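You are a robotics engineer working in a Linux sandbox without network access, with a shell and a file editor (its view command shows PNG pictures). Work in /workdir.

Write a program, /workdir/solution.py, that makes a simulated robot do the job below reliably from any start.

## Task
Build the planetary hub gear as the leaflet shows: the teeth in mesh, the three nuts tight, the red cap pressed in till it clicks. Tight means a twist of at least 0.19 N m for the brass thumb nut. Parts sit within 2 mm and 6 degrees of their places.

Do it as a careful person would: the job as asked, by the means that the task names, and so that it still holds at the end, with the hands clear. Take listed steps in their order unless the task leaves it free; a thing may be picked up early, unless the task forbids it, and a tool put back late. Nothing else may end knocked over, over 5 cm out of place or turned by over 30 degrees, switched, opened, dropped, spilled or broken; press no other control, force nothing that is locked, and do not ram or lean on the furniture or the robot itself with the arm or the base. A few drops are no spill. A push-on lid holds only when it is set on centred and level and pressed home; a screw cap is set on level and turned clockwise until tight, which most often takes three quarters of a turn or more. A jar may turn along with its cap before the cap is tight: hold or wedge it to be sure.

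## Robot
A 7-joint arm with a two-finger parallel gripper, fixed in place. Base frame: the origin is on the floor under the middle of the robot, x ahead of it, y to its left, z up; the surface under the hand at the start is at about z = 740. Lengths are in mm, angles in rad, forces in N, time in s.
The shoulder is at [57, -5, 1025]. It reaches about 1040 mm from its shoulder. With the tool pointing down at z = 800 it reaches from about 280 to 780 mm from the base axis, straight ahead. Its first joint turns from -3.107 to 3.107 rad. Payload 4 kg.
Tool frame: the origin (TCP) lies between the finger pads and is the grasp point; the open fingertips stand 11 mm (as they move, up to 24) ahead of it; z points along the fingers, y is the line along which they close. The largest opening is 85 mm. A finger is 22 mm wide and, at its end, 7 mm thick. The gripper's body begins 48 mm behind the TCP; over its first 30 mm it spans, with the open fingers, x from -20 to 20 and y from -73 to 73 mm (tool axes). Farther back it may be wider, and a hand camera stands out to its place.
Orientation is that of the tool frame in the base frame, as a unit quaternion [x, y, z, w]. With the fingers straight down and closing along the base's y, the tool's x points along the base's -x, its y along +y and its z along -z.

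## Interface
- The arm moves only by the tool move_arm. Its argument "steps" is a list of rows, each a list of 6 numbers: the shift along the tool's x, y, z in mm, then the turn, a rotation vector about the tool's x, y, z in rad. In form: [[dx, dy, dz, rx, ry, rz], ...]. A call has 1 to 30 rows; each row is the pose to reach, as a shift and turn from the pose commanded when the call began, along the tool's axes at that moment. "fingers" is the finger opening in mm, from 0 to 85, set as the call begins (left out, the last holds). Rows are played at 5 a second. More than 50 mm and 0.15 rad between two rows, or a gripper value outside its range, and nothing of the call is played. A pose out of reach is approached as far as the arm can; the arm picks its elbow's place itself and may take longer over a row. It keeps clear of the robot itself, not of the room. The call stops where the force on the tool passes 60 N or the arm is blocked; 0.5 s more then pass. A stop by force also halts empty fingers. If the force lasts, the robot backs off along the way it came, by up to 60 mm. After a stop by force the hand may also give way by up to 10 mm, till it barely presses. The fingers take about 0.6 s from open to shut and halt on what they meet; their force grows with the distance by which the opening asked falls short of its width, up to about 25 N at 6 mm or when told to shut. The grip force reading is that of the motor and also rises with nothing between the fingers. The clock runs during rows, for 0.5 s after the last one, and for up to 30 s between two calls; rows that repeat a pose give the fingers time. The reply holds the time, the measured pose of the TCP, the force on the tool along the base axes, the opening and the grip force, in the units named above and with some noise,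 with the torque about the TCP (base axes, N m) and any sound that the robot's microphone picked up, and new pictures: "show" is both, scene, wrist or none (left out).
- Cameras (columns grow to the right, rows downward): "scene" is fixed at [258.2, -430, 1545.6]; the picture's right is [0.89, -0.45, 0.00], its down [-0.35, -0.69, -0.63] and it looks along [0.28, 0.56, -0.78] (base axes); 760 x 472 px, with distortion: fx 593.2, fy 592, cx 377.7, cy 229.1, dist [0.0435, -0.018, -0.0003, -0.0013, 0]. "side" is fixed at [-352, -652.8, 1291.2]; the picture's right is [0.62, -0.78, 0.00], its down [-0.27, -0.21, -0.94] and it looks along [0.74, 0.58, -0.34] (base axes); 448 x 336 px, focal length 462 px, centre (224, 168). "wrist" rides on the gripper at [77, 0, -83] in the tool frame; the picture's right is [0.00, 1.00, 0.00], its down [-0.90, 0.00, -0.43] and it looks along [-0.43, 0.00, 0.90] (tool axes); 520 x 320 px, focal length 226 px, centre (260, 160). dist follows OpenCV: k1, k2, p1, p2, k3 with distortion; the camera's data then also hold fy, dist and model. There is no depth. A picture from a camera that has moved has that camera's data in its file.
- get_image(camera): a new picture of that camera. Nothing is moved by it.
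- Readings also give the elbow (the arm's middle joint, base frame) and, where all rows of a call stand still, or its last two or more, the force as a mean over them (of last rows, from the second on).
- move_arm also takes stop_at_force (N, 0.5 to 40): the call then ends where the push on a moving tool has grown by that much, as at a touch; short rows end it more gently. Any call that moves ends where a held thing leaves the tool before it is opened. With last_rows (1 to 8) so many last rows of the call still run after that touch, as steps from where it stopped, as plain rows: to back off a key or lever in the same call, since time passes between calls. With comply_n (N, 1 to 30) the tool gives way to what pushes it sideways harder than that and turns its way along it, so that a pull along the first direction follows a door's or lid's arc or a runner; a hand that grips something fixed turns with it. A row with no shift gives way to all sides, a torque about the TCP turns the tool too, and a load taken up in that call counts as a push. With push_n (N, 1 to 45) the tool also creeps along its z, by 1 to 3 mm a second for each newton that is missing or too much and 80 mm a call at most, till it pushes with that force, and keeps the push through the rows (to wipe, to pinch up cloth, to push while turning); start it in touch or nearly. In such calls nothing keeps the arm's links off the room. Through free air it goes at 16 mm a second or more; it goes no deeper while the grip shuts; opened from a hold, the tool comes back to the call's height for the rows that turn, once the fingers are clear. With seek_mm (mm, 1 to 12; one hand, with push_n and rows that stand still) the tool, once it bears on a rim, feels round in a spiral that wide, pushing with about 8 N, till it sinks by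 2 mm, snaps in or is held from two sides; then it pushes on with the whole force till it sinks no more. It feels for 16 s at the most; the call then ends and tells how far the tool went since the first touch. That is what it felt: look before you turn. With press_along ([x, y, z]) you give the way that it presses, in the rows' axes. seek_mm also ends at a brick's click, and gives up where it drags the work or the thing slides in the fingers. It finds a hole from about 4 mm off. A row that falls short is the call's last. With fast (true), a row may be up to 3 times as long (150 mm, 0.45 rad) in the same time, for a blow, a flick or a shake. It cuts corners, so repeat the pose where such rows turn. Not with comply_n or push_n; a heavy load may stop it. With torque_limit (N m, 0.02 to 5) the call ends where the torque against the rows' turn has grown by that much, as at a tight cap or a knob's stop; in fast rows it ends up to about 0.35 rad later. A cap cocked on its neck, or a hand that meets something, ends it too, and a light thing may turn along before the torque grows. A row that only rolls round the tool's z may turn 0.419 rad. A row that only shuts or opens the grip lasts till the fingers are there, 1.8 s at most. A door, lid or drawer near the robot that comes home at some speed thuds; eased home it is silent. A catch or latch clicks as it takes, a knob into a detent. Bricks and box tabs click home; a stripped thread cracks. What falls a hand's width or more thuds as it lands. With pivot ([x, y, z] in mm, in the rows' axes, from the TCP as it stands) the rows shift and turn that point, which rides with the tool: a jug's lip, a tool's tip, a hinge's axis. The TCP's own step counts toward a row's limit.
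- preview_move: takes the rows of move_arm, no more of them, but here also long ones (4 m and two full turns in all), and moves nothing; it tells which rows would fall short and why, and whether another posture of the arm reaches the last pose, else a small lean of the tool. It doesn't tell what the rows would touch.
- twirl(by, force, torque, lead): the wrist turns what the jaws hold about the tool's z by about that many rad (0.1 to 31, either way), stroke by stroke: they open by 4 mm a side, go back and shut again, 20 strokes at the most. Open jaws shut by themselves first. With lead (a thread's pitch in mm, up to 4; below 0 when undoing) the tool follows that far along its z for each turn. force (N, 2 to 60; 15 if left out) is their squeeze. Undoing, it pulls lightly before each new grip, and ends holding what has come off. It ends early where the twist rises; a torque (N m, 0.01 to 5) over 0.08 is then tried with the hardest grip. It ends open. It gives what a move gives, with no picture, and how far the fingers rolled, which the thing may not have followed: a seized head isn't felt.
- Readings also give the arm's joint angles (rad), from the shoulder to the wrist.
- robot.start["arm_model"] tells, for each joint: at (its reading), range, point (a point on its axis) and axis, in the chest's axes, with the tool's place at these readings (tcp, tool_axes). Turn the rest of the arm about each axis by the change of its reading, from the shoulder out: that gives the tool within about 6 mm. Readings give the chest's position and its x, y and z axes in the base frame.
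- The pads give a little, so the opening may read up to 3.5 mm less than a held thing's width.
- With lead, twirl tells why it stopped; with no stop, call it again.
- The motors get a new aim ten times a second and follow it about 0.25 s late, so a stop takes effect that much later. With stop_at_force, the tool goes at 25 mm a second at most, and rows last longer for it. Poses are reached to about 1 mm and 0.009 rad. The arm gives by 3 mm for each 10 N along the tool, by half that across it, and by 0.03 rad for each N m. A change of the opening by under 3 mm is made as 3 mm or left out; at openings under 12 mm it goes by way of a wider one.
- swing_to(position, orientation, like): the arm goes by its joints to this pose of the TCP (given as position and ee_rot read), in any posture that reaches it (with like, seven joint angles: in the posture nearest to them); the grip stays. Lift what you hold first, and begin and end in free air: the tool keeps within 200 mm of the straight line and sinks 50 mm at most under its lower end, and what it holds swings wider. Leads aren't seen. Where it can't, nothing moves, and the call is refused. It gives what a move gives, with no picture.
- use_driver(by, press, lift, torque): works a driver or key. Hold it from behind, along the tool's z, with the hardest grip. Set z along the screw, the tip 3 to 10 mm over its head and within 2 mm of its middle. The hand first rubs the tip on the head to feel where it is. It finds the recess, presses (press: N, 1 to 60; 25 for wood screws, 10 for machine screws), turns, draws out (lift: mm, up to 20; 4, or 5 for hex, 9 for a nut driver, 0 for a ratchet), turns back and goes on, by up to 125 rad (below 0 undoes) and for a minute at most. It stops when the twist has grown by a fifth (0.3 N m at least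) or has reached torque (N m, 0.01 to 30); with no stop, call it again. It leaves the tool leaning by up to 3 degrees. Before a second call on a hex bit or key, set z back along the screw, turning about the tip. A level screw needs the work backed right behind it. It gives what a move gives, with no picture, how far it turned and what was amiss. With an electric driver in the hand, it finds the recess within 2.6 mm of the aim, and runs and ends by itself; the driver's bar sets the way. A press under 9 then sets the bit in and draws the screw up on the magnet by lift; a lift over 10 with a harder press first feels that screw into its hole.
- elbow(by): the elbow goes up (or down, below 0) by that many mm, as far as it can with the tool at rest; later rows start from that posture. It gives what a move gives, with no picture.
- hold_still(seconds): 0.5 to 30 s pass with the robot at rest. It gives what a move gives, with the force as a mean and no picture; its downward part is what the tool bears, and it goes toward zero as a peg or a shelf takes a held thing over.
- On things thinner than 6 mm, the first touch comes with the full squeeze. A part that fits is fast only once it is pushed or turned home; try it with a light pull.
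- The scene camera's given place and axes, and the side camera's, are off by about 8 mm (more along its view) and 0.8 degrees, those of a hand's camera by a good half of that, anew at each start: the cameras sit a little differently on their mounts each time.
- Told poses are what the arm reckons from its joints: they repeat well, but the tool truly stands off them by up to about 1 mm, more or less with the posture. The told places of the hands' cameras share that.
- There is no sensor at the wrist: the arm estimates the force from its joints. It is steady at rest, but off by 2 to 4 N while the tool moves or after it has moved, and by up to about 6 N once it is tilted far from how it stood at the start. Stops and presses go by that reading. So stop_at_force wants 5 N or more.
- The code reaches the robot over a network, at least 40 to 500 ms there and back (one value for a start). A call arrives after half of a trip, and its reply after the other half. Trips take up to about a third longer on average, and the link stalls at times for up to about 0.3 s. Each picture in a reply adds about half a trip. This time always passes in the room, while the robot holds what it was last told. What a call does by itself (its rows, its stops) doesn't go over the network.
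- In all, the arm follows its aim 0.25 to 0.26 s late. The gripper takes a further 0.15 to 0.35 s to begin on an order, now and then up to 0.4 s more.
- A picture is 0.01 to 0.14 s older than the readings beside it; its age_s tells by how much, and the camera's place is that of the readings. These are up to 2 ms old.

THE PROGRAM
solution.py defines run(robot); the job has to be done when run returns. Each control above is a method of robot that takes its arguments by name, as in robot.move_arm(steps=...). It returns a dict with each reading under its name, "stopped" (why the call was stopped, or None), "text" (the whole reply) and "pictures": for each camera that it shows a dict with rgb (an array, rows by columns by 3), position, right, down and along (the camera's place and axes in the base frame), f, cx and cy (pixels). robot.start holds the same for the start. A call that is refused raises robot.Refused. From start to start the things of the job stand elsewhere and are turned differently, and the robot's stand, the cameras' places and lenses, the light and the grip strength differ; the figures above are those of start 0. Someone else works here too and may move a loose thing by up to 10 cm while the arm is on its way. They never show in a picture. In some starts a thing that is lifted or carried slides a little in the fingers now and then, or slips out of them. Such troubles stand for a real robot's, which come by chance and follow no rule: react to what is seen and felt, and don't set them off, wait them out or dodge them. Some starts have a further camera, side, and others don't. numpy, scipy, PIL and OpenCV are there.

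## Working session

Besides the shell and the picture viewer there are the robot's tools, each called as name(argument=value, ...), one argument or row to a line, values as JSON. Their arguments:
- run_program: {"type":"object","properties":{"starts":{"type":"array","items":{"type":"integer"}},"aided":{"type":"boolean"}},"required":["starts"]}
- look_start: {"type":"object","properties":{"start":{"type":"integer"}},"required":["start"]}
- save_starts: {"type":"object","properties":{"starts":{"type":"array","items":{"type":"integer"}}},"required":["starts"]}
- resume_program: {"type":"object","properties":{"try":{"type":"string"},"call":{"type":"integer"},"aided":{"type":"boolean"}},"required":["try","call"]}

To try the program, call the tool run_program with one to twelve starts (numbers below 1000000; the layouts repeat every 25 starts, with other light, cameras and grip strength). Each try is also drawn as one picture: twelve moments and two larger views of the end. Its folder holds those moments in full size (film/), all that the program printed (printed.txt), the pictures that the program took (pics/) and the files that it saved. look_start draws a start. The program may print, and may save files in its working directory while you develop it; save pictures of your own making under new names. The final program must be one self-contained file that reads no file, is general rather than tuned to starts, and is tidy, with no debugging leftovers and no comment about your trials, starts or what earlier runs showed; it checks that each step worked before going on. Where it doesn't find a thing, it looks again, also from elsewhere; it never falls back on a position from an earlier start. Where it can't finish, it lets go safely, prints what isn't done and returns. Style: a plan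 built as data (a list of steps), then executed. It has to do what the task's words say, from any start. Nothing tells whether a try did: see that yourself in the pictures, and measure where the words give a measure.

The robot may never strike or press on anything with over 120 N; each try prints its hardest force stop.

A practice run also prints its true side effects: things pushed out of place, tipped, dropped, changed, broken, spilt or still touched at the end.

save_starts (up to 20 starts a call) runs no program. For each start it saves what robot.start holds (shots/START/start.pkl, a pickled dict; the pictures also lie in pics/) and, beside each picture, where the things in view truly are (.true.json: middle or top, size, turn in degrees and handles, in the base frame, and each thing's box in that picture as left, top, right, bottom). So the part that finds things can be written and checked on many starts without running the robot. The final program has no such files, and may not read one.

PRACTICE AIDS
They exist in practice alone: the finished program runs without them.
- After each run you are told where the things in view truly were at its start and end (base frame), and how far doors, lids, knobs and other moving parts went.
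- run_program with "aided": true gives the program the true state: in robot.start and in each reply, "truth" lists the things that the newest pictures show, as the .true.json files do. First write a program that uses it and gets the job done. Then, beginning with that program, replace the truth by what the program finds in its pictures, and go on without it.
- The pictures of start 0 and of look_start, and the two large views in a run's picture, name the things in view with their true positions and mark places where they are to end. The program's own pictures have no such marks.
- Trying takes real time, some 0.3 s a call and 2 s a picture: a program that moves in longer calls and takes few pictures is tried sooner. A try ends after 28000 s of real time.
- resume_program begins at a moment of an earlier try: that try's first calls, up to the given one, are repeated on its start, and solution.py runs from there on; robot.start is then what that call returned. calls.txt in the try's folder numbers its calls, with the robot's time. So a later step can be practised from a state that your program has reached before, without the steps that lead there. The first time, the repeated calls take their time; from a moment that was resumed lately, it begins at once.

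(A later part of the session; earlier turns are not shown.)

```bash
cd /workdir; ls -la --time-style=+%T runs/010_*/trace.txt | awk '{print $6,$7}' | tr '\n' ' '
```

```text
13:49:49 runs/010_start1/trace.txt 13:51:53 runs/010_start10/trace.txt 13:50:40 runs/010_start13/trace.txt 14:11:08 runs/010_start16/trace.txt 13:57:33 runs/010_start18/trace.txt 14:23:35 runs/010_start2/trace.txt 14:03:38 runs/010_start3/trace.txt 13:59:48 runs/010_start4/trace.txt 14:22:22 runs/010_start5/trace.txt 13:49:51 runs/010_start6/trace.txt 14:03:38 runs/010_start7/trace.txt 14:16:11 runs/010_start8/trace.txt 
```

```bash
cd /workdir; ls; ls runs | tail -30; wc -l src/*.py; cat mk.sh resume.sh tmp/L.py
```

```text
mk.sh
pics
resume.sh
runs
shots
solution.py
src
src_v1
start0
tmp
002_start0
003_start0
004_start0
004_start1
004_start13
004_start18
004_start3
004_start7
005_start0
005_start16
005_start9
006_start0
006_start16
006_start9
007_start0
008_start0
009_start0
010_start1
010_start10
010_start13
010_start16
010_start18
010_start2
010_start3
010_start4
010_start5
010_start6
010_start7
010_start8
   51 src/a_head.py
  266 src/b_see.py
  184 src/c_arm.py
   44 src/core0.py
  692 src/d_job.py
   40 src/z_dev.py
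 1277 total
#!/bin/bash
cd /workdir; cat src/a_head.py src/b_see.py src/c_arm.py src/d_job.py > solution.py
[ "$1" = final ] || cat src/z_dev.py $1 >> solution.py
python3 -c "import ast;ast.parse(open('/workdir/solution.py').read())"; wc -l solution.py; date
#!/bin/bash
# resume.sh RUN CALL [extra dev file]
cd /workdir; python3 - "$@" <<'P'
import pickle,sys,base64,zlib
st=pickle.load(open(f'runs/{sys.argv[1]}/states.pkl','rb'))[int(sys.argv[2])]
open('tmp/dev_resume.py','w').write("import base64 as _b, zlib as _z\n_RESUME.append(_z.decompress(_b.b64decode(%r)))\n"%base64.b64encode(zlib.compress(st)).decode()+(open(sys.argv[3]).read() if len(sys.argv)>3 else ''))
P
./mk.sh tmp/dev_resume.py
import pickle, numpy as np, cv2, sys
sys.path.insert(0,'/workdir')
np.set_printoptions(suppress=True, linewidth=200, precision=3)
def calls(run):
    L=pickle.load(open(f'/workdir/runs/{run}/log.pkl','rb'))
    return [None]+[e for e in L if e[0]!='trace']   # 1-based
def pic(C,n):
    for k in range(n,0,-1):
        p=C[k][2].get('pictures') or {}
        if 'wrist' in p: return p['wrist']
def grid(ims,n,file,scale=1):
    ims=[cv2.resize(np.uint8(np.clip(i,0,255)),None,fx=scale,fy=scale,interpolation=cv2.INTER_CUBIC) for i in ims]
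    h=max(i.shape[0] for i in ims); w=max(i.shape[1] for i in ims)
    ims=[cv2.copyMakeBorder(i,0,h-i.shape[0],0,w-i.shape[1],cv2.BORDER_CONSTANT) for i in ims]
    while len(ims)%n: ims.append(np.zeros_like(ims[0]))
    cv2.imwrite(file,np.vstack([np.hstack(ims[i:i+n]) for i in range(0,len(ims),n)])[...,::-1])
```

```bash
cd /workdir; cat src/a_head.py src/c_arm.py
```

```text
"""Builds the planetary hub gear with the wrist camera as the only eye.

Lengths are in mm and angles in rad. Heights of parts are counted from the bench top.
"""
from dataclasses import dataclass, replace
from typing import Callable

import cv2
import numpy as np
from scipy.ndimage import gaussian_filter1d, map_coordinates
from scipy.optimize import least_squares
from scipy.spatial.transform import Rotation

THIRD = 2 * np.pi / 3

# The carrier.
DECK_Z, DECK_R = 12.2, 63.9
FLOOR_Z = 15.0
HOLE_CIRCLE, HOLE_R = 33.75, 5.05
STUD_CIRCLE, STUD_Z, STUD_R = 37.0, 56.0, 2.05
POST_Z, POST_R = 39.0, 3.65

# The pin block and the washer rack.
BLOCK_LENGTH, BLOCK_WIDTH, BLOCK_HEIGHT, PIN_PITCH = 130.0, 40.0, 18.0, 44.0
WASHER_PITCH = 46.0

UPRIGHT_REACH = 703.0       # from the shoulder, for work on the build
NUT_TIPS = 63.5             # fingertips that turn a nut pass over the cover's boss


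class Trouble(Exception):
    """A step did not work."""


def wrap(angle, period=2 * np.pi):
    return (angle + period / 2) % period - period / 2


def polar(radius, angle):
    return radius * np.array([np.cos(angle), np.sin(angle)])


def norm(vector, axis=-1):
    return np.linalg.norm(vector, axis=axis)


def circle(centre, radius, z, count=48):
    angles = np.arange(count) * 2 * np.pi / count
    return np.c_[np.asarray(centre)[:2] + polar(radius, angles).T, np.full(count, z)]


# ---------------------------------------------------------------- moving

SHOULDER = np.array([60.0, 0.0, 1025.0])
CAMERA = np.array([77.0, 0.0, -83.0])       # in the tool's axes
WRIST_BACK, WRIST_REACH = 310.0, 722.0
GIVE = 0.3                                  # mm for each N along the tool


def attitude(yaw, lean=0.0):
    """The tool's axes with the camera towards `yaw` and the fingers leaning that way from straight down."""
    return Rotation.from_euler("ZY", [yaw, -lean]).as_matrix() @ np.diag([1.0, -1.0, -1.0])


def bearing(xy):
    return np.arctan2(xy[1] - SHOULDER[1], xy[0] - SHOULDER[0])


def tip_length(gap):
    return np.interp(gap, [20, 26, 40, 60, 85], [24.1, 23.8, 22.5, 18.8, 10.8])


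@dataclass
class Pose:
    place: np.ndarray
    yaw: float
    lean: float = 0.0

    def axes(self):
        return attitude(self.yaw, self.lean)

    def shifted(self, shift):
        return Pose(self.place + shift, self.yaw, self.lean)

    def at_height(self, z):
        return Pose(np.r_[self.place[:2], z], self.yaw, self.lean)

    def way_to(self, end, step=45.0, eased=False):
        """Poses on the straight way to `end`, a row apart."""
        rows = max(norm(end.place - self.place) / step, np.hypot(end.yaw - self.yaw, end.lean - self.lean) / 0.13)
        count = int(np.ceil(max(rows, 1)))
        shares = np.arange(1, count + 1) / count
        if eased and rows > 0.2:
            shares = np.r_[shares[:-1], 1 - 0.25 / count, 1]
        return [Pose(self.place + (end.place - self.place) * s, self.yaw + (end.yaw - self.yaw) * s,
                     self.lean + (end.lean - self.lean) * s) for s in shares]

    def stretch(self):
        return norm(self.place - WRIST_BACK * self.axes()[:, 2] - SHOULDER)

    def in_reach(self):
        return 270 < self.stretch() < WRIST_REACH and abs(self.yaw - bearing(self.place)) < 2.5

    def drawn_back(self, radius=np.inf):
        """The pose moved towards the shoulder until it is in reach and no farther out than `radius`."""
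        out = self.place[:2] - SHOULDER[:2]
        pose = self.shifted(np.r_[out * (min(1.0, radius / norm(out)) - 1), 0])
        while pose.stretch() > WRIST_REACH:
            pose = pose.shifted(np.r_[-2 * out / norm(out), 0])
        return pose


def hand_spheres(gap):
    """Spheres (x, y, z, radius) in the tool's axes that cover the hand."""
    tip, half = tip_length(gap), gap / 2
    spheres = [(83, 0, -96, 26), (-48, 0, -130, 25), (0, 0, -110, 45), (0, 0, -180, 47), (0, 0, -250, 47)]
    for side in (-1, 1):
        spheres += [(62, 28 * side, -150, 28), (0, 45 * side, -62, 28), (0, (half + 16) * side, tip - 50, 18)]
        spheres += [(x, (half + thick) * side, tip - back, thick)
                    for x in (-7.5, 0, 7.5) for back, thick in ((3.5, 3.5), (14, 4.5), (28, 6))]
    return np.array(spheres)


class Arm:
    """Moves the tool to poses in the base frame and keeps the latest readings.

    Rows count from the commanded pose, which no reading tells: the tool only stands near it.
    So it is reckoned from the rows that were sent and drawn slowly towards the readings.
    """

    def __init__(self, robot):
        self.robot = robot
        self.mount = np.zeros(6)
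        self.sounds = []
        self.note(robot.start)

    def note(self, reply, aim=None):
        """Takes in a reply; `aim` is the pose that was commanded, if it is known."""
        self.reply, self.gap = reply, reply["finger_gap"]
        self.place, self.axes = np.array(reply["position"], float), Rotation.from_quat(reply["ee_rot"]).as_matrix()
        if reply.get("heard"):
            self.sounds.append(str(reply["heard"]))
        if aim is None:
            yaw = np.arctan2(self.axes[0, 1], -self.axes[1, 1])
            near = bearing(self.place) + 1.3 * reply["joint angles"][6]
            self.pose = Pose(self.place, near + wrap(yaw - near), np.arcsin(self.axes[2, 0]))
            self.aim_place, self.aim_axes, self.readings = self.place, self.axes, 1
            return
        miss, twist = self.place - aim.place, Rotation.from_matrix(self.axes @ aim.axes().T).as_rotvec()
        self.readings += 1
        gain = max(1 / self.readings, 0.2) * (norm(miss) < 2.0 and norm(twist) < 0.02)
        self.pose, self.aim_place = aim, aim.place + gain * miss
        self.aim_axes = Rotation.from_rotvec(gain * twist).as_matrix() @ aim.axes()

    def send(self, poses, **options):
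        """Plays poses as rows. Returns why the arm stopped early, or None."""
        for first in range(0, len(poses), 22):
            chunk = poses[first:first + 22]
            rows = [[*self.aim_axes.T @ (p.place - self.aim_place),
                     *Rotation.from_matrix(self.aim_axes.T @ p.axes()).as_rotvec()] for p in chunk]
            reply = self.robot.move_arm(steps=np.round(rows, 4).tolist(), **options)
            self.note(reply, None if reply["stopped"] else chunk[-1])
            if reply["stopped"]:
                return reply["stopped"]
        return None

    def stay(self, **options):
        """A row that leaves the commanded pose as it is."""
        kept = self.aim_place, self.aim_axes, self.readings
        self.note(self.robot.move_arm(steps=[[0.0] * 6], **options), self.pose)
        self.aim_place, self.aim_axes, self.readings = kept

    def go(self, *route, step=45.0, **options):
        """Straight moves through free air, from pose to pose."""
        way, end = [], route[-1]
        for pose in route:
            way += (way[-1] if way else self.pose).way_to(pose, step, eased=True)
        for _ in range(3):
            stopped = self.send(way, **options)
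            if stopped:
                raise Trouble(f"a move ended early ({stopped})")
            if norm(self.place - end.place) > 2.0:
                self.stay()
            if norm(self.place - end.place) <= 2.0 and norm(self.axes - end.axes(), None) < 0.04:
                return
            trace("reaim", (self.place - end.place).round(1), round(norm(self.axes - end.axes(), None), 3), self.reply["contact_force"])
            self.note(self.reply)
            way = self.pose.way_to(end, 10.0)
        raise Trouble("the hand does not get to its place")

    def feel(self, z, force=6.0, step=1.5):
        """Goes straight down or up to a height, unless something bears first. Returns whether it did."""
        start = self.pose
        stopped = self.send(start.way_to(start.at_height(z), step), stop_at_force=force)
        if stopped:
            self.note(self.reply, start.at_height(self.place[2]))
        return bool(stopped)

    def roll(self, by, step=0.41, wait=0, **options):
        """Turns the upright tool about its axis, anticlockwise from above. Returns whether it was stopped."""
        count = int(np.ceil(abs(by) / step))
        rows = [[0.0] * 6] * wait + [[0, 0, 0, 0, 0, -by * (k + 1) / count] for k in range(count)]
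        start = self.pose
        reply = self.robot.move_arm(steps=rows, **options)
        self.note(reply, None if reply["stopped"] or "push_n" in options else Pose(start.place, start.yaw + by))
        return bool(reply["stopped"])

    def seek(self, force, width):
        """Feels round for an opening under the held part, then takes the push off again."""
        self.note(self.robot.move_arm(steps=[[0.0] * 6], push_n=force, seek_mm=width))
        trace("seek", self.place, self.reply["contact_force"], self.reply["text"].split("chest axes")[-1][60:])
        self.ease_off(force)

    def ease_off(self, force):
        """Draws the commanded pose back by as much as the arm gives under a push."""
        self.note(self.robot.move_arm(steps=[[0, 0, -GIVE * force, 0, 0, 0]]))

    def look(self, **options):
        self.stay(show="wrist", **options)
        view = View(self.reply["pictures"]["wrist"], self.mount)
        tip, half = tip_length(self.gap), self.gap / 2
        for side in (-1, 1):
            for xs, ys, zs in (((-12, 12), (half - 1, half + 11), (tip + 1.5, tip - 40)),
                               ((-19, 19), (12, half + 35), (tip - 36, -60))):
                view.hide(np.array([(x, side * y, z) for x in xs for y in ys for z in zs]) @ self.axes.T + self.place)
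        return view

    def unfold(self, end):
        """Swings to a pose with the elbow up and the last joint in the middle of its range."""
        heading = bearing(end.place)
        like = [heading, 0.15, 0.0, 1.9, 0.0, 0.9, end.yaw - heading]
        orientation = Rotation.from_matrix(end.axes()).as_quat().tolist()
        self.note(self.robot.swing_to(position=end.place.tolist(), orientation=orientation, like=like))
```

```bash
cd /workdir; cat src/b_see.py
```

```text
# ---------------------------------------------------------------- seeing

class View:
    """A wrist picture with its camera. `mount` corrects the told place and axes of the camera."""

    def __init__(self, picture, mount):
        self.focal = picture["f"]
        self.centre = np.array([picture["cx"], picture["cy"]]) - 0.5
        rgb = picture["rgb"]
        if picture.get("dist") is not None:
            lens = np.array([[self.focal, 0, self.centre[0]], [0, self.focal, self.centre[1]], [0, 0, 1]])
            rgb = cv2.undistort(rgb, lens, np.array(picture["dist"], float))
        self.rgb = rgb.astype(np.float32)
        self.layers = {}
        self.open = np.ones(rgb.shape[:2], np.uint8)
        axes = np.array([picture["right"], picture["down"], picture["along"]]).T
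        self.told_axes = Rotation.from_matrix(axes).as_matrix()
        self.told_place = np.array(picture["position"], float)
        self.remount(mount)

    def remount(self, mount):
        self.place = self.told_place + self.told_axes @ mount[:3]
        self.axes = self.told_axes @ Rotation.from_rotvec(mount[3:6]).as_matrix()

    def project(self, points):
        local = (points - self.place) @ self.axes
        return local[..., :2] / np.maximum(local[..., 2:], 1.0) * self.focal + self.centre

    def on_plane(self, pixels, z):
        flat = (pixels - self.centre) / self.focal
        rays = np.concatenate([flat, np.ones_like(flat[..., :1])], -1) @ self.axes.T
        return self.place[:2] + rays[..., :2] * (z - self.place[2]) / np.minimum(rays[..., 2:], -0.05)

    def hide(self, points):
        """Marks the picture of a convex body as not to be used."""
        hull = cv2.convexHull(np.clip(self.project(points), -2000, 2000).astype(np.int32))
        cv2.fillConvexPoly(self.open, hull, 0)

    def read(self, layer, pixels):
        return map_coordinates(layer, [pixels[..., 1], pixels[..., 0]], order=1, output=float)

    def shows(self, pixels):
        return self.read(self.open, pixels) > 0.99

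    def from_above(self, layers, z, xs, ys):
        """Resamples picture layers on a level grid; rows follow x and columns y."""
        grid = np.stack(np.meshgrid(xs, ys, [z], indexing="ij"), -1)[:, :, 0]
        pixels = self.project(grid).astype(np.float32)
        return [cv2.remap(np.float32(layer), pixels, None, cv2.INTER_LINEAR) for layer in layers]

    def layer(self, name):
        """A picture layer in which things of the named colour are bright."""
        if name not in self.layers:
            red, green, blue = np.moveaxis(self.rgb + 12, 2, 0)
            ratios = {"grey": (red + green + blue) / 3, "warm": red / blue, "red": red / green, "blue": blue / red}
            self.layers[name] = 100 * np.log(ratios[name])
        return self.layers[name]


@dataclass
class Rim:
    """A level circular edge of a part; `sign` is +1 where the inside is brighter in `layer`.

    With `facing` only the arc counts whose outer wall looks to the camera (+1) or away from it (-1).
    """
    radius: float
    z: float
    layer: str
    sign: int
    offset: tuple = (0.0, 0.0)      # distance and angle from the part's axis
    facing: int = 0

    def centre(self, pose):
        return pose[:2] + polar(self.offset[0], self.offset[1] + pose[2])

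    def count(self):
        return int(np.clip(5 * self.radius, 20, 120))


def edge_slopes(view, rim, centres, floor, offsets):
    """The brightness step across a rim, for each centre, point of the rim and radial offset."""
    spokes = circle((0, 0), 1.0, 0.0, rim.count())
    base = np.c_[centres, np.full(len(centres), floor + rim.z)]
    pixels = view.project(base[:, None, None] + spokes[None, :, None] * (rim.radius + offsets)[:, None])
    levels = view.read(view.layer(rim.layer), pixels)
    outward = (view.place[:2] - centres) @ spokes[:, :2].T - rim.radius
    return pixels, -rim.sign * levels, view.shows(pixels).all(-1) & (rim.facing * outward >= 0)


def coarse_fit(view, rims, pose, floor, reach):
    """Tries shifts of the pose on a grid and returns the one at which the rims stand out most."""
    steps = np.arange(-reach, reach + 0.01, max(0.5, reach / 12))
    shifts = np.stack(np.meshgrid(steps, steps), -1).reshape(-1, 2)
    span = max(0.7, reach / 14)
    score = np.zeros(len(shifts))
    for rim in rims:
        _, levels, seen = edge_slopes(view, rim, rim.centre(pose) + shifts, floor, np.array([-span, span]))
        score += (np.clip(levels[..., 1] - levels[..., 0], -25, 25) * seen).mean(1) * np.sqrt(rim.count())
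    return pose + np.r_[shifts[score.argmax()], 0]


def edge_pixels(view, rim, pose, floor, width=1.3):
    """The picture points of a rim near where the pose puts it, and how many were looked for."""
    centre = rim.centre(pose)
    grain = norm(np.r_[centre, floor + rim.z] - view.place) / view.focal / 4
    offsets = np.arange(-round(width / grain) - 5, round(width / grain) + 6) * grain
    pixels, levels, seen = (a[0] for a in edge_slopes(view, rim, centre[None], floor, offsets))
    slope = gaussian_filter1d(levels, 2, axis=1, order=1) * 4
    peak, row = slope[:, 4:-4].argmax(1) + 4, np.arange(len(slope))
    before, top, after = slope[row, peak - 1], slope[row, peak], slope[row, peak + 1]
    part = 0.5 * (before - after) / np.minimum(before - 2 * top + after, -1e-6)
    found = pixels[row, peak] + part[:, None] * (pixels[row, peak + 1] - pixels[row, peak])
    return found[seen & (top > 3) & (top >= before) & (top >= after)], int(seen.sum())


def rim_misses(view, rim, pixels, pose, floor):
    return norm(view.on_plane(pixels, floor + rim.z) - rim.centre(pose)) - rim.radius


def fit_rims(view, rims, pose, floor, reach=3.0, turn_doubt=1e-4):
    """Fits x, y and turn of a part to its rims. Returns the pose and the share of rim that agrees."""
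    guess = np.r_[pose, 0.0][:3]
    pose = coarse_fit(view, rims, guess, floor, reach)
    for width in (1.6, 1.0):
        edges = [edge_pixels(view, rim, pose, floor, width) for rim in rims]

        def misses(x):
            return [rim_misses(view, rim, pixels, x[:3], floor) - swell
                    for rim, (pixels, _), swell in zip(rims, edges, x[3:])]

        def costs(x):
            return np.concatenate(misses(x) + [x[3:] * 2, (x[:2] - pose[:2]) * 0.02, [(x[2] - guess[2]) / turn_doubt * 0.1]])

        best = least_squares(costs, np.r_[pose, np.zeros(len(rims))], loss="soft_l1", f_scale=0.12,
                             x_scale=np.r_[1, 1, 0.02, np.ones(len(rims))]).x
        pose = best[:3]
    agreeing = sum((abs(m) < 0.45).sum() for m in misses(best))
    wanted = max(sum(seen for _, seen in edges), 0.3 * sum(rim.count() for rim in rims))
    return pose, agreeing / wanted


def tooth_phase(view, centre, z, radii, teeth):
    """The angle of a bright tooth, and how clearly the pattern of that many teeth shows (0 to 1)."""
    count = teeth * 12
    angles = np.arange(count) * 2 * np.pi / count
    pixels = view.project(np.array([circle(centre, r, z, count) for r in np.linspace(*radii, 4)]))
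    seen = view.shows(pixels).all(0)
    levels = view.read(view.layer("grey"), pixels).mean(0)
    trend = gaussian_filter1d(levels * seen, 8, mode="wrap") / (gaussian_filter1d(seen * 1.0, 8, mode="wrap") + 1e-6)
    ripple = (levels - trend) * seen
    wave = (ripple * np.exp(1j * teeth * angles)).sum()
    return np.angle(wave) / teeth, abs(wave) / (np.sqrt((ripple ** 2).sum() * seen.sum() / 2) + 1e-6)


def bench_colour(views):
    """The commonest hue in some views of the bench, as log red/green and log blue/green."""
    logs = np.log(np.concatenate([cv2.blur(v.rgb, (5, 5))[v.open > 0][::7] for v in views]) + 4)
    hues = logs[:, [0, 2]] - logs[:, [1]]
    hue = np.median(hues, 0)
    for radius in (0.15, 0.08, 0.05):
        hue = np.median(hues[norm(hues - hue) < radius], 0)
    return hue


def colour_layers(view, bench_hue):
    """For each named colour a layer from 0 to 1, and the log brightness beside the bench's."""
    logs = np.log(cv2.GaussianBlur(view.rgb, (0, 0), 0.6) + 4)
    red, blue = np.moveaxis(logs[..., [0, 2]] - logs[..., [1]] - bench_hue, 2, 0)
    plain = (np.hypot(red, blue) < 0.07) & (view.open > 0)
    light = logs[..., 1] - np.median(logs[..., 1][plain] if plain.sum() > 500 else logs[..., 1])

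    def over(value, low, high):
        return np.clip((value - low) / (high - low), 0, 1)

    warmth, white = red - blue, over(view.rgb.min(2), 225, 245)
    layers = {
        "bench": over(np.hypot(red, blue), 0.12, 0.07) * over(light, -0.85, -0.6) * (1 - white),
        "red": over(red, 0.5, 0.65) * over(blue, -0.5, -0.35),
        "blue": over(warmth, -0.2, -0.35),
        "yellow": over(blue, -0.17, -0.27),
        "cream": over(warmth, 0.2, 0.27) * over(warmth, 0.55, 0.45) * over(light, -0.7, -0.5),
        "steel": np.maximum(over(warmth, 0.07, 0.13) * over(blue, -0.25, -0.17) * over(light, -0.9, -0.6), white),
        "black": over(light, -0.45, -0.7) * over(np.hypot(red, blue), 0.4, 0.3),
        "light": light,
        "shine": light - blue,
    }
    return {name: np.float32(layer) for name, layer in layers.items()}


def cream_patches(view, layers):
    """The convex outlines of the cream patches in a picture: the leaflet and the pin block."""
    cream = cv2.morphologyEx(np.uint8(layers["cream"] > 0.5) & view.open, cv2.MORPH_OPEN, np.ones((3, 3)))
    cream = cv2.morphologyEx(cream, cv2.MORPH_CLOSE, np.ones((5, 5)))
    for outline in cv2.findContours(cream, cv2.RETR_EXTERNAL, cv2.CHAIN_APPROX_SIMPLE)[0]:
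        hull = cv2.convexHull(outline)
        if cv2.contourArea(outline) > max(400, 0.6 * cv2.contourArea(hull)):
            yield hull[:, 0]


def leaflet_mask(view, layers, floor):
    """The part of the picture that the leaflet covers: a cream patch far wider than the pin block."""
    mask = np.zeros_like(view.open)
    for hull in cream_patches(view, layers):
        if min(cv2.minAreaRect(np.float32(view.on_plane(hull * 1.0, floor)))[1]) > 95:
            cv2.fillConvexPoly(mask, hull, 1)
    return mask


def spot_pin_block(view, layers, floor):
    """The three sockets of the pin block as (score, xy), if all of the block shows."""
    for hull in cream_patches(view, layers):
        corners = cv2.boxPoints(cv2.minAreaRect(np.float32(view.on_plane(hull * 1.0, floor + 14))))
        short, long = sorted((corners[1] - corners[0], corners[2] - corners[1]), key=norm)
        misfit = abs(norm(long) - BLOCK_LENGTH) + abs(norm(short) - BLOCK_WIDTH)
        if misfit < 22:
            yield from ((2 - misfit / 22, corners.mean(0) + k * PIN_PITCH * long / norm(long)) for k in (-1, 0, 1))


# What each upright part looks like, as tests on circles (radius, height) round its axis.
# A test wants the mean of a layer on the first circle, less that on the second, to reach a value.
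LOOKS = {
    "carrier": [("steel", (57, 12), None, 0.7), ("light", (59, 12), (67, 11), 0.2), ("steel", (20, 15), None, 0.5),
                ("bench", (80, 0), None, 0.5)],
    "ring": [("black", (59, 19), None, 0.85), ("light", (67, 19), (59, 19), 0.35), ("bench", (20, 0), None, 0.5)],
    "cover": [("blue", (43, 5), None, 0.75), ("blue", (43, 5), (52, 5), 0.6), ("blue", (26, 5), None, 0.6)],
    "cap": [("red", (10, 14), None, 0.85), ("red", (12.5, 14), (17.5, 14), 0.5), ("bench", (24, 14), None, 0.35)],
    "nut": [("yellow", (8, 22), None, 0.85), ("light", (4.6, 22), (1, 22), 0.45), ("yellow", (10, 22), (15, 22), 0.5),
            ("bench", (20, 22), None, 0.35)],
    "sun": [("yellow", (7.5, 24), None, 0.8), ("light", (7.2, 24), (3.3, 24), 0.6), ("yellow", (12, 14), None, 0.8),
            ("bench", (26, 14), None, 0.4)],
    "planet": [("steel", (8, 24), None, 0.65), ("light", (7.5, 24), (3.3, 24), 0.6), ("steel", (13, 14), None, 0.6),
               ("bench", (30, 14), None, 0.4)],
    "washer": [("yellow", (9, 17), None, 0.85), ("shine", (9, 17), (2.5, 17), 0.2), ("shine", (10.5, 17), (15.5, 17), 0.3),
               ("yellow", (2.5, 17), None, 0.5), ("yellow", (18, 10), None, 0.7)],
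}


def spot_parts(view, bench_hue, floor, kinds):
    """Finds upright parts of the given kinds; returns (score, kind, xy), best first."""
    layers = colour_layers(view, bench_hue)
    usable = view.open & (1 - leaflet_mask(view, layers, floor))
    found = [(score, "pin", xy) for score, xy in spot_pin_block(view, layers, floor) if "pin" in kinds]
    for kind in (k for k in kinds if k in LOOKS):
        key, (radius, z), _, _ = LOOKS[kind][0]
        scale = view.focal / (view.place[2] - floor - z)
        stride = max(1, int(scale * (2.5 if radius > 40 else 1.2)))
        near = cv2.blur(layers[key] * usable, (int(2.4 * radius * scale),) * 2)[::stride, ::stride] > 0.08
        places = view.on_plane(np.argwhere(near)[:, ::-1] * float(stride), floor + z)
        score = np.zeros(len(places))
        for name, *rounds, wanted in LOOKS[kind]:
            value = np.zeros(len(places))
            for sign, (r, height) in zip((1, -1), filter(None, rounds)):
                pixels = view.project(circle((0, 0), r, floor + height, 20) + np.c_[places, 0 * score][:, None])
                seen = view.read(usable, pixels)
                value += sign * (view.read(layers[name], pixels) * seen).sum(1) / (seen.sum(1) + 1e-6)
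                value[seen.mean(1) < 0.6] = -9
            score += value / wanted / len(LOOKS[kind])
            places, score = places[value >= wanted], score[value >= wanted]
        while len(places):
            same = norm(places - places[score.argmax()]) < max(18, radius)
            best = same & (score > 0.97 * score.max())
            found.append((float(score.max()), kind, places[best].mean(0)))
            places, score = places[~same], score[~same]
    return sorted(found, key=lambda item: -item[0])
```

```bash
cd /workdir; sed -n 1,360p src/d_job.py
```

```text
# ---------------------------------------------------------------- the parts

@dataclass
class Kind:
    """A kind of part. Heights count from its underside; `rest` and `seat` from the bench to its underside."""
    radius: float
    height: float
    width: float        # between the jaws
    grip_z: float       # of the fingertips
    seat: float         # in the build
    rims: list
    rest: float = 0.0   # where it is laid out
    teeth: int = 0
    tooth_radii: tuple = ()
    tooth_z: float = 0.0


def thrice(rim, distance, angle):
    return [replace(rim, offset=(distance, angle + k * THIRD)) for k in range(3)]


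def raised(rim, by):
    return replace(rim, z=rim.z + by)


DECK = Rim(DECK_R, DECK_Z, "grey", 1)
POST = Rim(POST_R, POST_Z, "grey", 1)
HOLES = thrice(Rim(HOLE_R, FLOOR_Z, "grey", -1), HOLE_CIRCLE, 0.0)
STUDS = thrice(Rim(STUD_R, STUD_Z, "grey", 1), STUD_CIRCLE, THIRD / 2)
COVER_HOLES = (thrice(Rim(5.5, 5, "blue", -1), HOLE_CIRCLE, 0.0)
               + thrice(Rim(3.6, 5, "blue", -1), STUD_CIRCLE, THIRD / 2))

KINDS = {
    "carrier": Kind(70, 56, 10, 20, 0, [DECK]),
    "ring": Kind(62, 19, 12, 6, DECK_Z, [Rim(62, 19, "grey", -1, facing=-1), Rim(62, 0, "grey", -1, facing=1)],
                 teeth=42, tooth_radii=(52.5, 55), tooth_z=19),
    "pin": Kind(5, 44, 10, 31, 3.3, [Rim(3.5, 44, "grey", 1)], rest=4),
    "washer": Kind(13, 2, 25.5, -2.5, FLOOR_Z, [Rim(12.8, 2, "warm", 1), Rim(5.6, 2, "warm", -1)], rest=15),
    "planet": Kind(21, 24, 20, 16, 17, [Rim(5.35, 24, "grey", -1)], teeth=15, tooth_radii=(16.5, 18.5), tooth_z=14),
    "sun": Kind(17, 24, 18.5, 16, 17, [Rim(5.35, 24, "grey", -1)], teeth=12, tooth_radii=(13, 15), tooth_z=14),
    "cover": Kind(47, 18, 35, 7, 42.5, [Rim(47.2, 5, "blue", 1)]),
    "nut": Kind(12.5, 22, 24.3, 14, 47.7, [Rim(3.1, 22, "grey", -1), Rim(12, 22, "warm", 1)]),
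    "cap": Kind(15, 18, 29.7, 9, 54.5, [Rim(14.3, 14, "red", 1)]),
}
RING_GRIP_R = 55.6
NUT_TWIST = 0.19


@dataclass
class Thing:
    """A loose part; `base` is the height of its underside."""
    kind: str
    xy: np.ndarray
    score: float
    base: float
    turn: float = 0.0


@dataclass
class Held:
    thing: Thing            # as it stood
    offset: np.ndarray      # of the middle of its underside, in the tool's axes
    turn: float             # beside the tool's yaw
    grip: Pose


# ---------------------------------------------------------------- the job

class Job:
    def __init__(self, robot):
        self.robot, self.arm = robot, Arm(robot)
        self.floor = 740.0
        self.things, self.doubted = [], []
        self.fixed = np.zeros((0, 4))
        self.carrier = self.held = None
        self.built = []
        self.rack_angle = np.pi / 2

    # ------------------------------------------------------------ free space

    def obstacles(self, without=None):
        """Upright cylinders (x, y, radius, top) that stand on the bench."""
        loose = [(*t.xy, KINDS[t.kind].radius, self.floor + t.base + KINDS[t.kind].height)
                 for t in self.things if t is not without]
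        if self.carrier is not None and not (without and without.base > 0 and norm(without.xy - self.carrier[:2]) < 60):
            loose += [(*self.carrier[:2], 70, self.floor + 32), (*self.carrier[:2], 49, self.floor + self.build_height())]
        return np.vstack([self.fixed, np.reshape(loose, (-1, 4))])

    def build_height(self):
        return 76 if ("cover", 0) in self.built else 61 if ("sun", 0) in self.built else STUD_Z

    def clearance(self, poses, gap, obstacles):
        spheres = hand_spheres(gap)
        points = np.vstack([spheres[:, :3] @ p.axes().T + p.place for p in poses])
        near = norm(obstacles[:, None, :2] - [p.place[:2] for p in poses]).min(1) < 330
        aside = norm(points[:, None, :2] - obstacles[near, :2]) - obstacles[near, 2]
        apart = np.maximum(aside, points[:, 2:] - obstacles[near, 3])
        return (apart.min(1, initial=200) - np.tile(spheres[:, 3], len(poses))).min()

    def cruise_height(self):
        """The height of the tool at which the fingers and what they hold pass over everything."""
        return self.floor + self.build_height() + 10 + max(self.held.offset[2] if self.held else 0, 24)

    def travel(self, *ends, **options):
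        """Goes up, across and down, drawing back towards the robot where the leaflet is in the way."""
        arm, end = self.arm, ends[0]
        z = max(self.cruise_height(), min(arm.pose.place[2], end.place[2]))
        up, over = (p.at_height(max(z, p.place[2])).drawn_back() for p in (arm.pose, end))
        routes = [[up, over]] + [[up, up.drawn_back(r), over.drawn_back(r), over] for r in (620, 520)]

        def rating(route):
            way = [p for a, b in zip(route, route[1:]) for p in a.way_to(b, 30)]
            return min(self.clearance(way, arm.gap, self.fixed), 12)

        route = routes[0] if rating(routes[0]) == 12 else max(routes, key=rating)
        route = [arm.pose] + route + list(ends)
        legs = [b for a, b in zip(route, route[1:]) if norm(a.place - b.place) + abs(a.yaw - b.yaw) + abs(a.lean - b.lean) > 0.01]
        arm.go(*legs or [end], **options)
        self.check_hold()

    def check_hold(self):
        if self.held and self.arm.gap < KINDS[self.held.thing.kind].width - 4.5:
            name, self.held = self.held.thing.kind, None
            raise Trouble(f"the {name} slipped out of the fingers")

    def free_spot(self, radius, near):
        """An empty place on the bench in easy reach."""
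        obstacles = self.obstacles()
        spots = self.bare[(abs(norm(self.bare - SHOULDER[:2]) - 500) < 130)]
        room = (norm(spots[:, None] - np.vstack([obstacles[:, :2], self.not_bare])[None])
                - np.r_[obstacles[:, 2], np.zeros(len(self.not_bare))]).min(1) - radius
        return spots[(np.minimum(room, 45) - 0.02 * norm(spots - near)).argmax()]

    # ------------------------------------------------------------ finding things

    def survey(self, twist=0.0):
        """Takes pictures of the whole bench."""
        arm, views = self.arm, []
        arm.go(arm.pose.at_height(max(arm.place[2], self.cruise_height())).drawn_back())
        arm.go(arm.pose.drawn_back(520).at_height(max(arm.place[2], self.floor + 240)), fingers=20)
        for heading, radius, lean in SURVEY:
            yaw = heading + twist
            pose = Pose(np.r_[SHOULDER[:2] + polar(radius, yaw), self.floor + 330] - attitude(yaw, lean) @ CAMERA, yaw, lean)
            if not views:
                arm.unfold(pose)
            arm.go(pose)
            views.append(arm.look())
        self.hue = bench_colour(views)
        self.map_bench(views)
        return views

    def map_bench(self, views):
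        """Notes where the bench is bare and where the leaflet stands."""
        xs, ys = np.arange(150.0, 1100, 20), np.arange(-450.0, 900, 20)
        cells = np.stack(np.meshgrid(xs, ys, indexing="ij"), -1)
        bare, leaflet = np.zeros((2, len(xs), len(ys)), bool)
        for view in views:
            layers = colour_layers(view, self.hue)
            paper = leaflet_mask(view, layers, self.floor)
            plain = cv2.erode(layers["bench"] * view.open * (1 - paper), np.ones((3, 3)))
            plain, paper = view.from_above([plain, paper], self.floor, xs, ys)
            bare |= plain > 0.5
            leaflet |= paper > 0.5
        leaflet &= ~bare
        behind = (np.cumsum(np.maximum.accumulate(leaflet, 0), 0) * 20.0)[leaflet]
        self.fixed = np.c_[cells[leaflet], np.full(len(behind), 15.0), self.floor + np.minimum(3 * behind, 300)][behind <= 140]
        self.bare, self.not_bare = cells[bare], cells[~bare]

    def take_stock(self, views, kinds):
        """Notes the loose parts of some kinds that the views show."""
        self.things = []
        for view in views:
            view.remount(self.arm.mount)
            for score, kind, xy in spot_parts(view, self.hue, self.floor, kinds):
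                if self.carrier is not None and norm(xy - self.carrier[:2]) < 70:
                    continue
                rivals = [t for t in self.things if norm(t.xy - xy) < max(20, KINDS[kind].radius / 2)]
                if not rivals or score > max(t.score for t in rivals):
                    self.things = [t for t in self.things if all(t is not r for r in rivals)]
                    self.things.append(Thing(kind, xy, score, KINDS[kind].rest))
        washers = [t.xy for t in self.things if t.kind == "washer"]
        pairs = [complex(*(a - b)) ** 2 for a in washers for b in washers if abs(norm(a - b) - WASHER_PITCH) < 5]
        if pairs:
            self.rack_angle = np.angle(sum(pairs)) / 2
        trace("stock", *[f"{t.kind}{t.score:.1f}@{t.xy[0]:.0f},{t.xy[1]:.0f}" for t in self.things])

    def wanted_kinds(self):
        return list({step.part: None for step in PLAN if step.part != "carrier" and (step.part, step.index) not in self.built})

    def forget(self, thing):
        self.things = [t for t in self.things if t is not thing]

    def eye_pose(self, xy, yaw, lean, tips, back=55.0):
        """A pose that has a point of the bench well in view, with the fingertips at least so high."""
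        pose = Pose(np.r_[xy - polar(back * max(0.4, 1 - lean), yaw), self.floor + tips + 24], yaw, lean).drawn_back()
        obstacles = self.obstacles()
        for _ in range(8):
            if self.clearance([pose], self.arm.gap, obstacles) > 8:
                break
            pose = pose.shifted([0, 0, 8]).drawn_back()
        return pose

    # ------------------------------------------------------------ the carrier and the camera

    def hole_pattern(self, view, xy):
        """The carrier's pose from its three dark holes."""
        steps = np.arange(-18.0, 18.1, 1.0)
        tries = np.stack(np.meshgrid(xy[0] + steps, xy[1] + steps, np.arange(0, THIRD, 0.035)), -1).reshape(-1, 3)
        xs, ys = (c + np.arange(-70.0, 70.1) for c in xy)
        plan = view.from_above([view.layer("grey")], self.floor + FLOOR_Z, xs, ys)[0]
        dark = cv2.GaussianBlur(cv2.morphologyEx(plan, cv2.MORPH_BLACKHAT, np.ones((13, 13))), (0, 0), 2)
        depth = np.min([map_coordinates(dark, (tries[:, :2] - xy + 70).T + polar(HOLE_CIRCLE, tries[:, 2] + k * THIRD), order=1)
                        for k in range(3)], 0)
        if depth.max() < 25:
            raise Trouble("the carrier's holes do not show")
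        return tries[depth.argmax()]

    def calibrate(self, xy):
        """Finds how the camera truly sits on the hand, and the bench's height, from views of the carrier."""
        arm, heading, views, poses = self.arm, bearing(xy), [], []
        for turn, lean, tips, back in CALIBRATION:
            self.travel(self.eye_pose(xy, heading + turn, lean, tips, back))
            views.append(arm.look())
            guess = self.hole_pattern(views[-1], xy)
            guess[2] = guess[2] if not poses else poses[0][2] + wrap(guess[2] - poses[0][2], THIRD)
            poses.append(fit_rims(views[-1], HOLES + [DECK], guess, self.floor, 2.0, 0.1)[0])
            xy = poses[0][:2]
        edges = [[edge_pixels(v, rim, pose, self.floor, 5.0 if rim is DECK else 3.0)[0] for rim in HOLES + [DECK]]
                 for v, pose in zip(views, poses)]
        state = np.r_[arm.mount, poses[0], self.floor, 0, 0]

        def solve(floor, floor_doubt):
            def costs(x):
                out = [x[:3] * 0.05, x[3:6] * 60, [(x[9] - floor) / floor_doubt]]
                for view, found in zip(views, edges):
                    view.remount(x)
                    out += [(rim_misses(view, rim, pixels, x[6:9], x[9]) - x[10 + (rim is DECK)]) * (0.5 if rim is DECK else 1)
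                            for rim, pixels in zip(HOLES + [DECK], found)]
                return np.concatenate(out)
            fit = least_squares(costs, state, loss="soft_l1", f_scale=0.15, x_scale=[1, 1, 1, .01, .01, .01, 1, 1, .02, 1, 1, 1])
            costs(fit.x)
            return fit.x, np.median(abs(fit.fun))

        state, _ = solve(self.floor, 3.0)
        edges = [[edge_pixels(v, rim, state[6:9], state[9])[0] for rim in HOLES + [DECK]] for v in views]
        state, misfit = solve(self.floor, 3.0)
        trace("calib", state.round(3), misfit)
        if misfit > 0.25:
            raise Trouble("the views of the carrier do not agree")
        top = self.touch(state[6:8], heading, state[9] + POST_Z, 0)
        if abs(top - state[9] - POST_Z) > 4:
            raise Trouble("the carrier's post was not felt")
        state, misfit = solve(top - POST_Z, 0.002)
        trace("calib", state.round(4), misfit)
        arm.mount, self.carrier, self.floor = state[:6], state[6:9], state[9]

    def touch(self, xy, yaw, z, gap, above=5.0):
        """Feels with the fingertips for a top near the height z, and returns the height they got to."""
        over = Pose(np.r_[xy, z + tip_length(gap) + above], yaw)
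        self.travel(over, fingers=gap)
        self.arm.feel(over.place[2] - above - 6, step=1.0)
        return self.arm.place[2] - tip_length(gap)

    def seat(self, kind, index):
        """Where the axis of a part belongs."""
        if kind in ("pin", "washer", "planet") and index < 3:
            return HOLES[index].centre(self.carrier)
        return STUDS[index].centre(self.carrier) if kind == "nut" else self.carrier[:2].copy()

    def carrier_rims(self):
        """The edges that show the carrier's pose at this stage of the build."""
        built, pin, nut = self.built, KINDS["pin"], KINDS["nut"]
        pins = thrice(raised(pin.rims[0], pin.seat), HOLE_CIRCLE, 0.0)
        nuts = thrice(raised(nut.rims[1], nut.seat), STUD_CIRCLE, THIRD / 2)
        rims = [pins[k] if ("pin", k) in built else HOLES[k] for k in range(3)]
        rims += [nuts[k] if ("nut", k) in built else STUDS[k] for k in range(3)]
        return rims + [POST] * (("cap", 0) not in built) + [DECK] * (("ring", 0) not in built)

    def work_yaw(self, xy, angle=0.0, period=0.3):
        """Of the yaws `angle` plus periods, the one nearest to straight out that keeps off the leaflet."""
        heading = bearing(xy)
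        first = wrap(angle - heading, period)
        turns = sorted((t for t in first + period * np.arange(-8, 9) if abs(t) < 2.4), key=abs)

        def rating(turn):
            pose = Pose(np.r_[xy, self.floor + 55], heading + turn)
            return min(self.clearance([pose, pose.shifted([0, 0, 40])], 30, self.fixed), 6)

        return heading + max(turns, key=rating)

    def look_at_build(self, xy, yaw, back=55.0):
        """Takes a picture of the build and brings the carrier's pose up to date."""
        self.travel(Pose(np.r_[xy - polar(back, yaw), self.cruise_height()], yaw).drawn_back())
        view = self.arm.look()
        if self.held:
            self.check_grip(view)
        pose, share = fit_rims(view, self.carrier_rims(), self.carrier, self.floor, 3.0, 0.01)
        trace("carrier", (pose - self.carrier).round(3), round(share, 2))
        if share > 0.5:
            self.carrier = pose
        elif ("ring", 0) not in self.built or fit_rims(view, KINDS["ring"].rims[:1], self.carrier, self.floor + DECK_Z)[1] < 0.3:
            trace("CARRIER LOST")
        return view

    def draw_carrier_in(self):
        """Slides the carrier a little towards the robot if the hand cannot stand upright over all of it."""
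        arm, xy = self.arm, self.carrier[:2]
        excess = max(norm(stud.centre(self.carrier) - SHOULDER[:2]) for stud in STUDS) - UPRIGHT_REACH
        if excess <= 0:
            return
        length, others = min(excess + 3, 45), self.obstacles()[:-2]
        shifts = [-polar(min(length / np.cos(turn), 47), bearing(xy) + turn) for turn in (0, 0.3, -0.3, 0.6, -0.6)]
        shift = max(shifts, key=lambda s: min((norm(others[:, :2] - xy - s) - others[:, 2] - 70).min(), 15))
        yaw = self.work_yaw(xy, np.arctan2(shift[1], shift[0]) + np.pi / 2, np.pi)
        grip = Pose(np.r_[xy, self.floor + KINDS["carrier"].grip_z + tip_length(10)], yaw)
        self.travel(grip.shifted([0, 0, 25]), fingers=20)
        arm.feel(grip.place[2], 8.0, 4.0)
        arm.stay(fingers=0)
        arm.send(arm.pose.way_to(grip.shifted(np.r_[shift, 0]), 2.0))
        trace("dragged", shift.round(1), (arm.place - grip.place).round(1), arm.reply["contact_force"], arm.gap)
        xy = arm.place[:2]
        arm.stay(fingers=22)
        self.travel(self.eye_pose(xy, bearing(xy), 0, 66, 40))
        view = arm.look()
        self.carrier, share = fit_rims(view, HOLES + [DECK], self.hole_pattern(view, xy), self.floor, 2.0, 0.1)
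        trace("carrier at", self.carrier.round(2), share)

    # ------------------------------------------------------------ taking hold

    def grip_pose(self, thing, yaw, lean, side):
        kind = KINDS[thing.kind]
        axes = attitude(yaw, lean)
        point = thing.xy + (side * RING_GRIP_R * axes[:2, 1] if thing.kind == "ring" else 0)
        corner = np.r_[point - polar(11 * max(0.0, 1 - lean / 0.8), yaw), self.floor + thing.base + kind.grip_z]
        return Pose(corner + 11 * axes[:, 0] - tip_length(kind.width) * axes[:, 2], yaw, lean)

    def choose_grip(self, thing):
        """The yaw, lean and side (for the ring's wall) of the grip that is easiest and keeps clear."""
        heading, obstacles, options = bearing(thing.xy), self.obstacles(thing), []
        yaws = heading + np.arange(-9, 10) * 0.26
        if thing.kind == "washer":      # the jaws close along the rack, where its ribs leave the edge free
            yaws = heading + wrap(self.rack_angle + np.pi / 2 - heading, np.pi) + np.array([0, -np.pi, np.pi])
        for lean in np.arange(0, 1.06, 0.15):
            for yaw in yaws:
                for side in (1, -1) if thing.kind == "ring" else (1,):
                    pose = self.grip_pose(thing, yaw, lean, side)
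                    if (lean == 0 or abs(yaw - heading) < 0.6) and pose.in_reach() and pose.shifted([0, 0, 18]).in_reach():
                        room = self.clearance([pose, pose.shifted([0, 0, 25])], KINDS[thing.kind].width + 10, obstacles)
                        rating = 3 * min(room, 3) + min(room, 12) - abs(yaw - heading) - 25 * (lean > 0) - 5 * lean
                        options.append((rating, yaw, lean, side))
            if options and max(options)[0] > -4 - 5 * lean:
                break
        if not options:
            raise Trouble(f"the {thing.kind} is out of reach")
        return max(options)[1:]

    def measure(self, view, thing):
        """Brings a loose part's place and turn up to date from a close view; says whether it is there."""
        kind, base = KINDS[thing.kind], self.floor + thing.base
        pose, share = fit_rims(view, kind.rims, thing.xy, base, 12.0 if kind.radius > 40 else 8.0)
```

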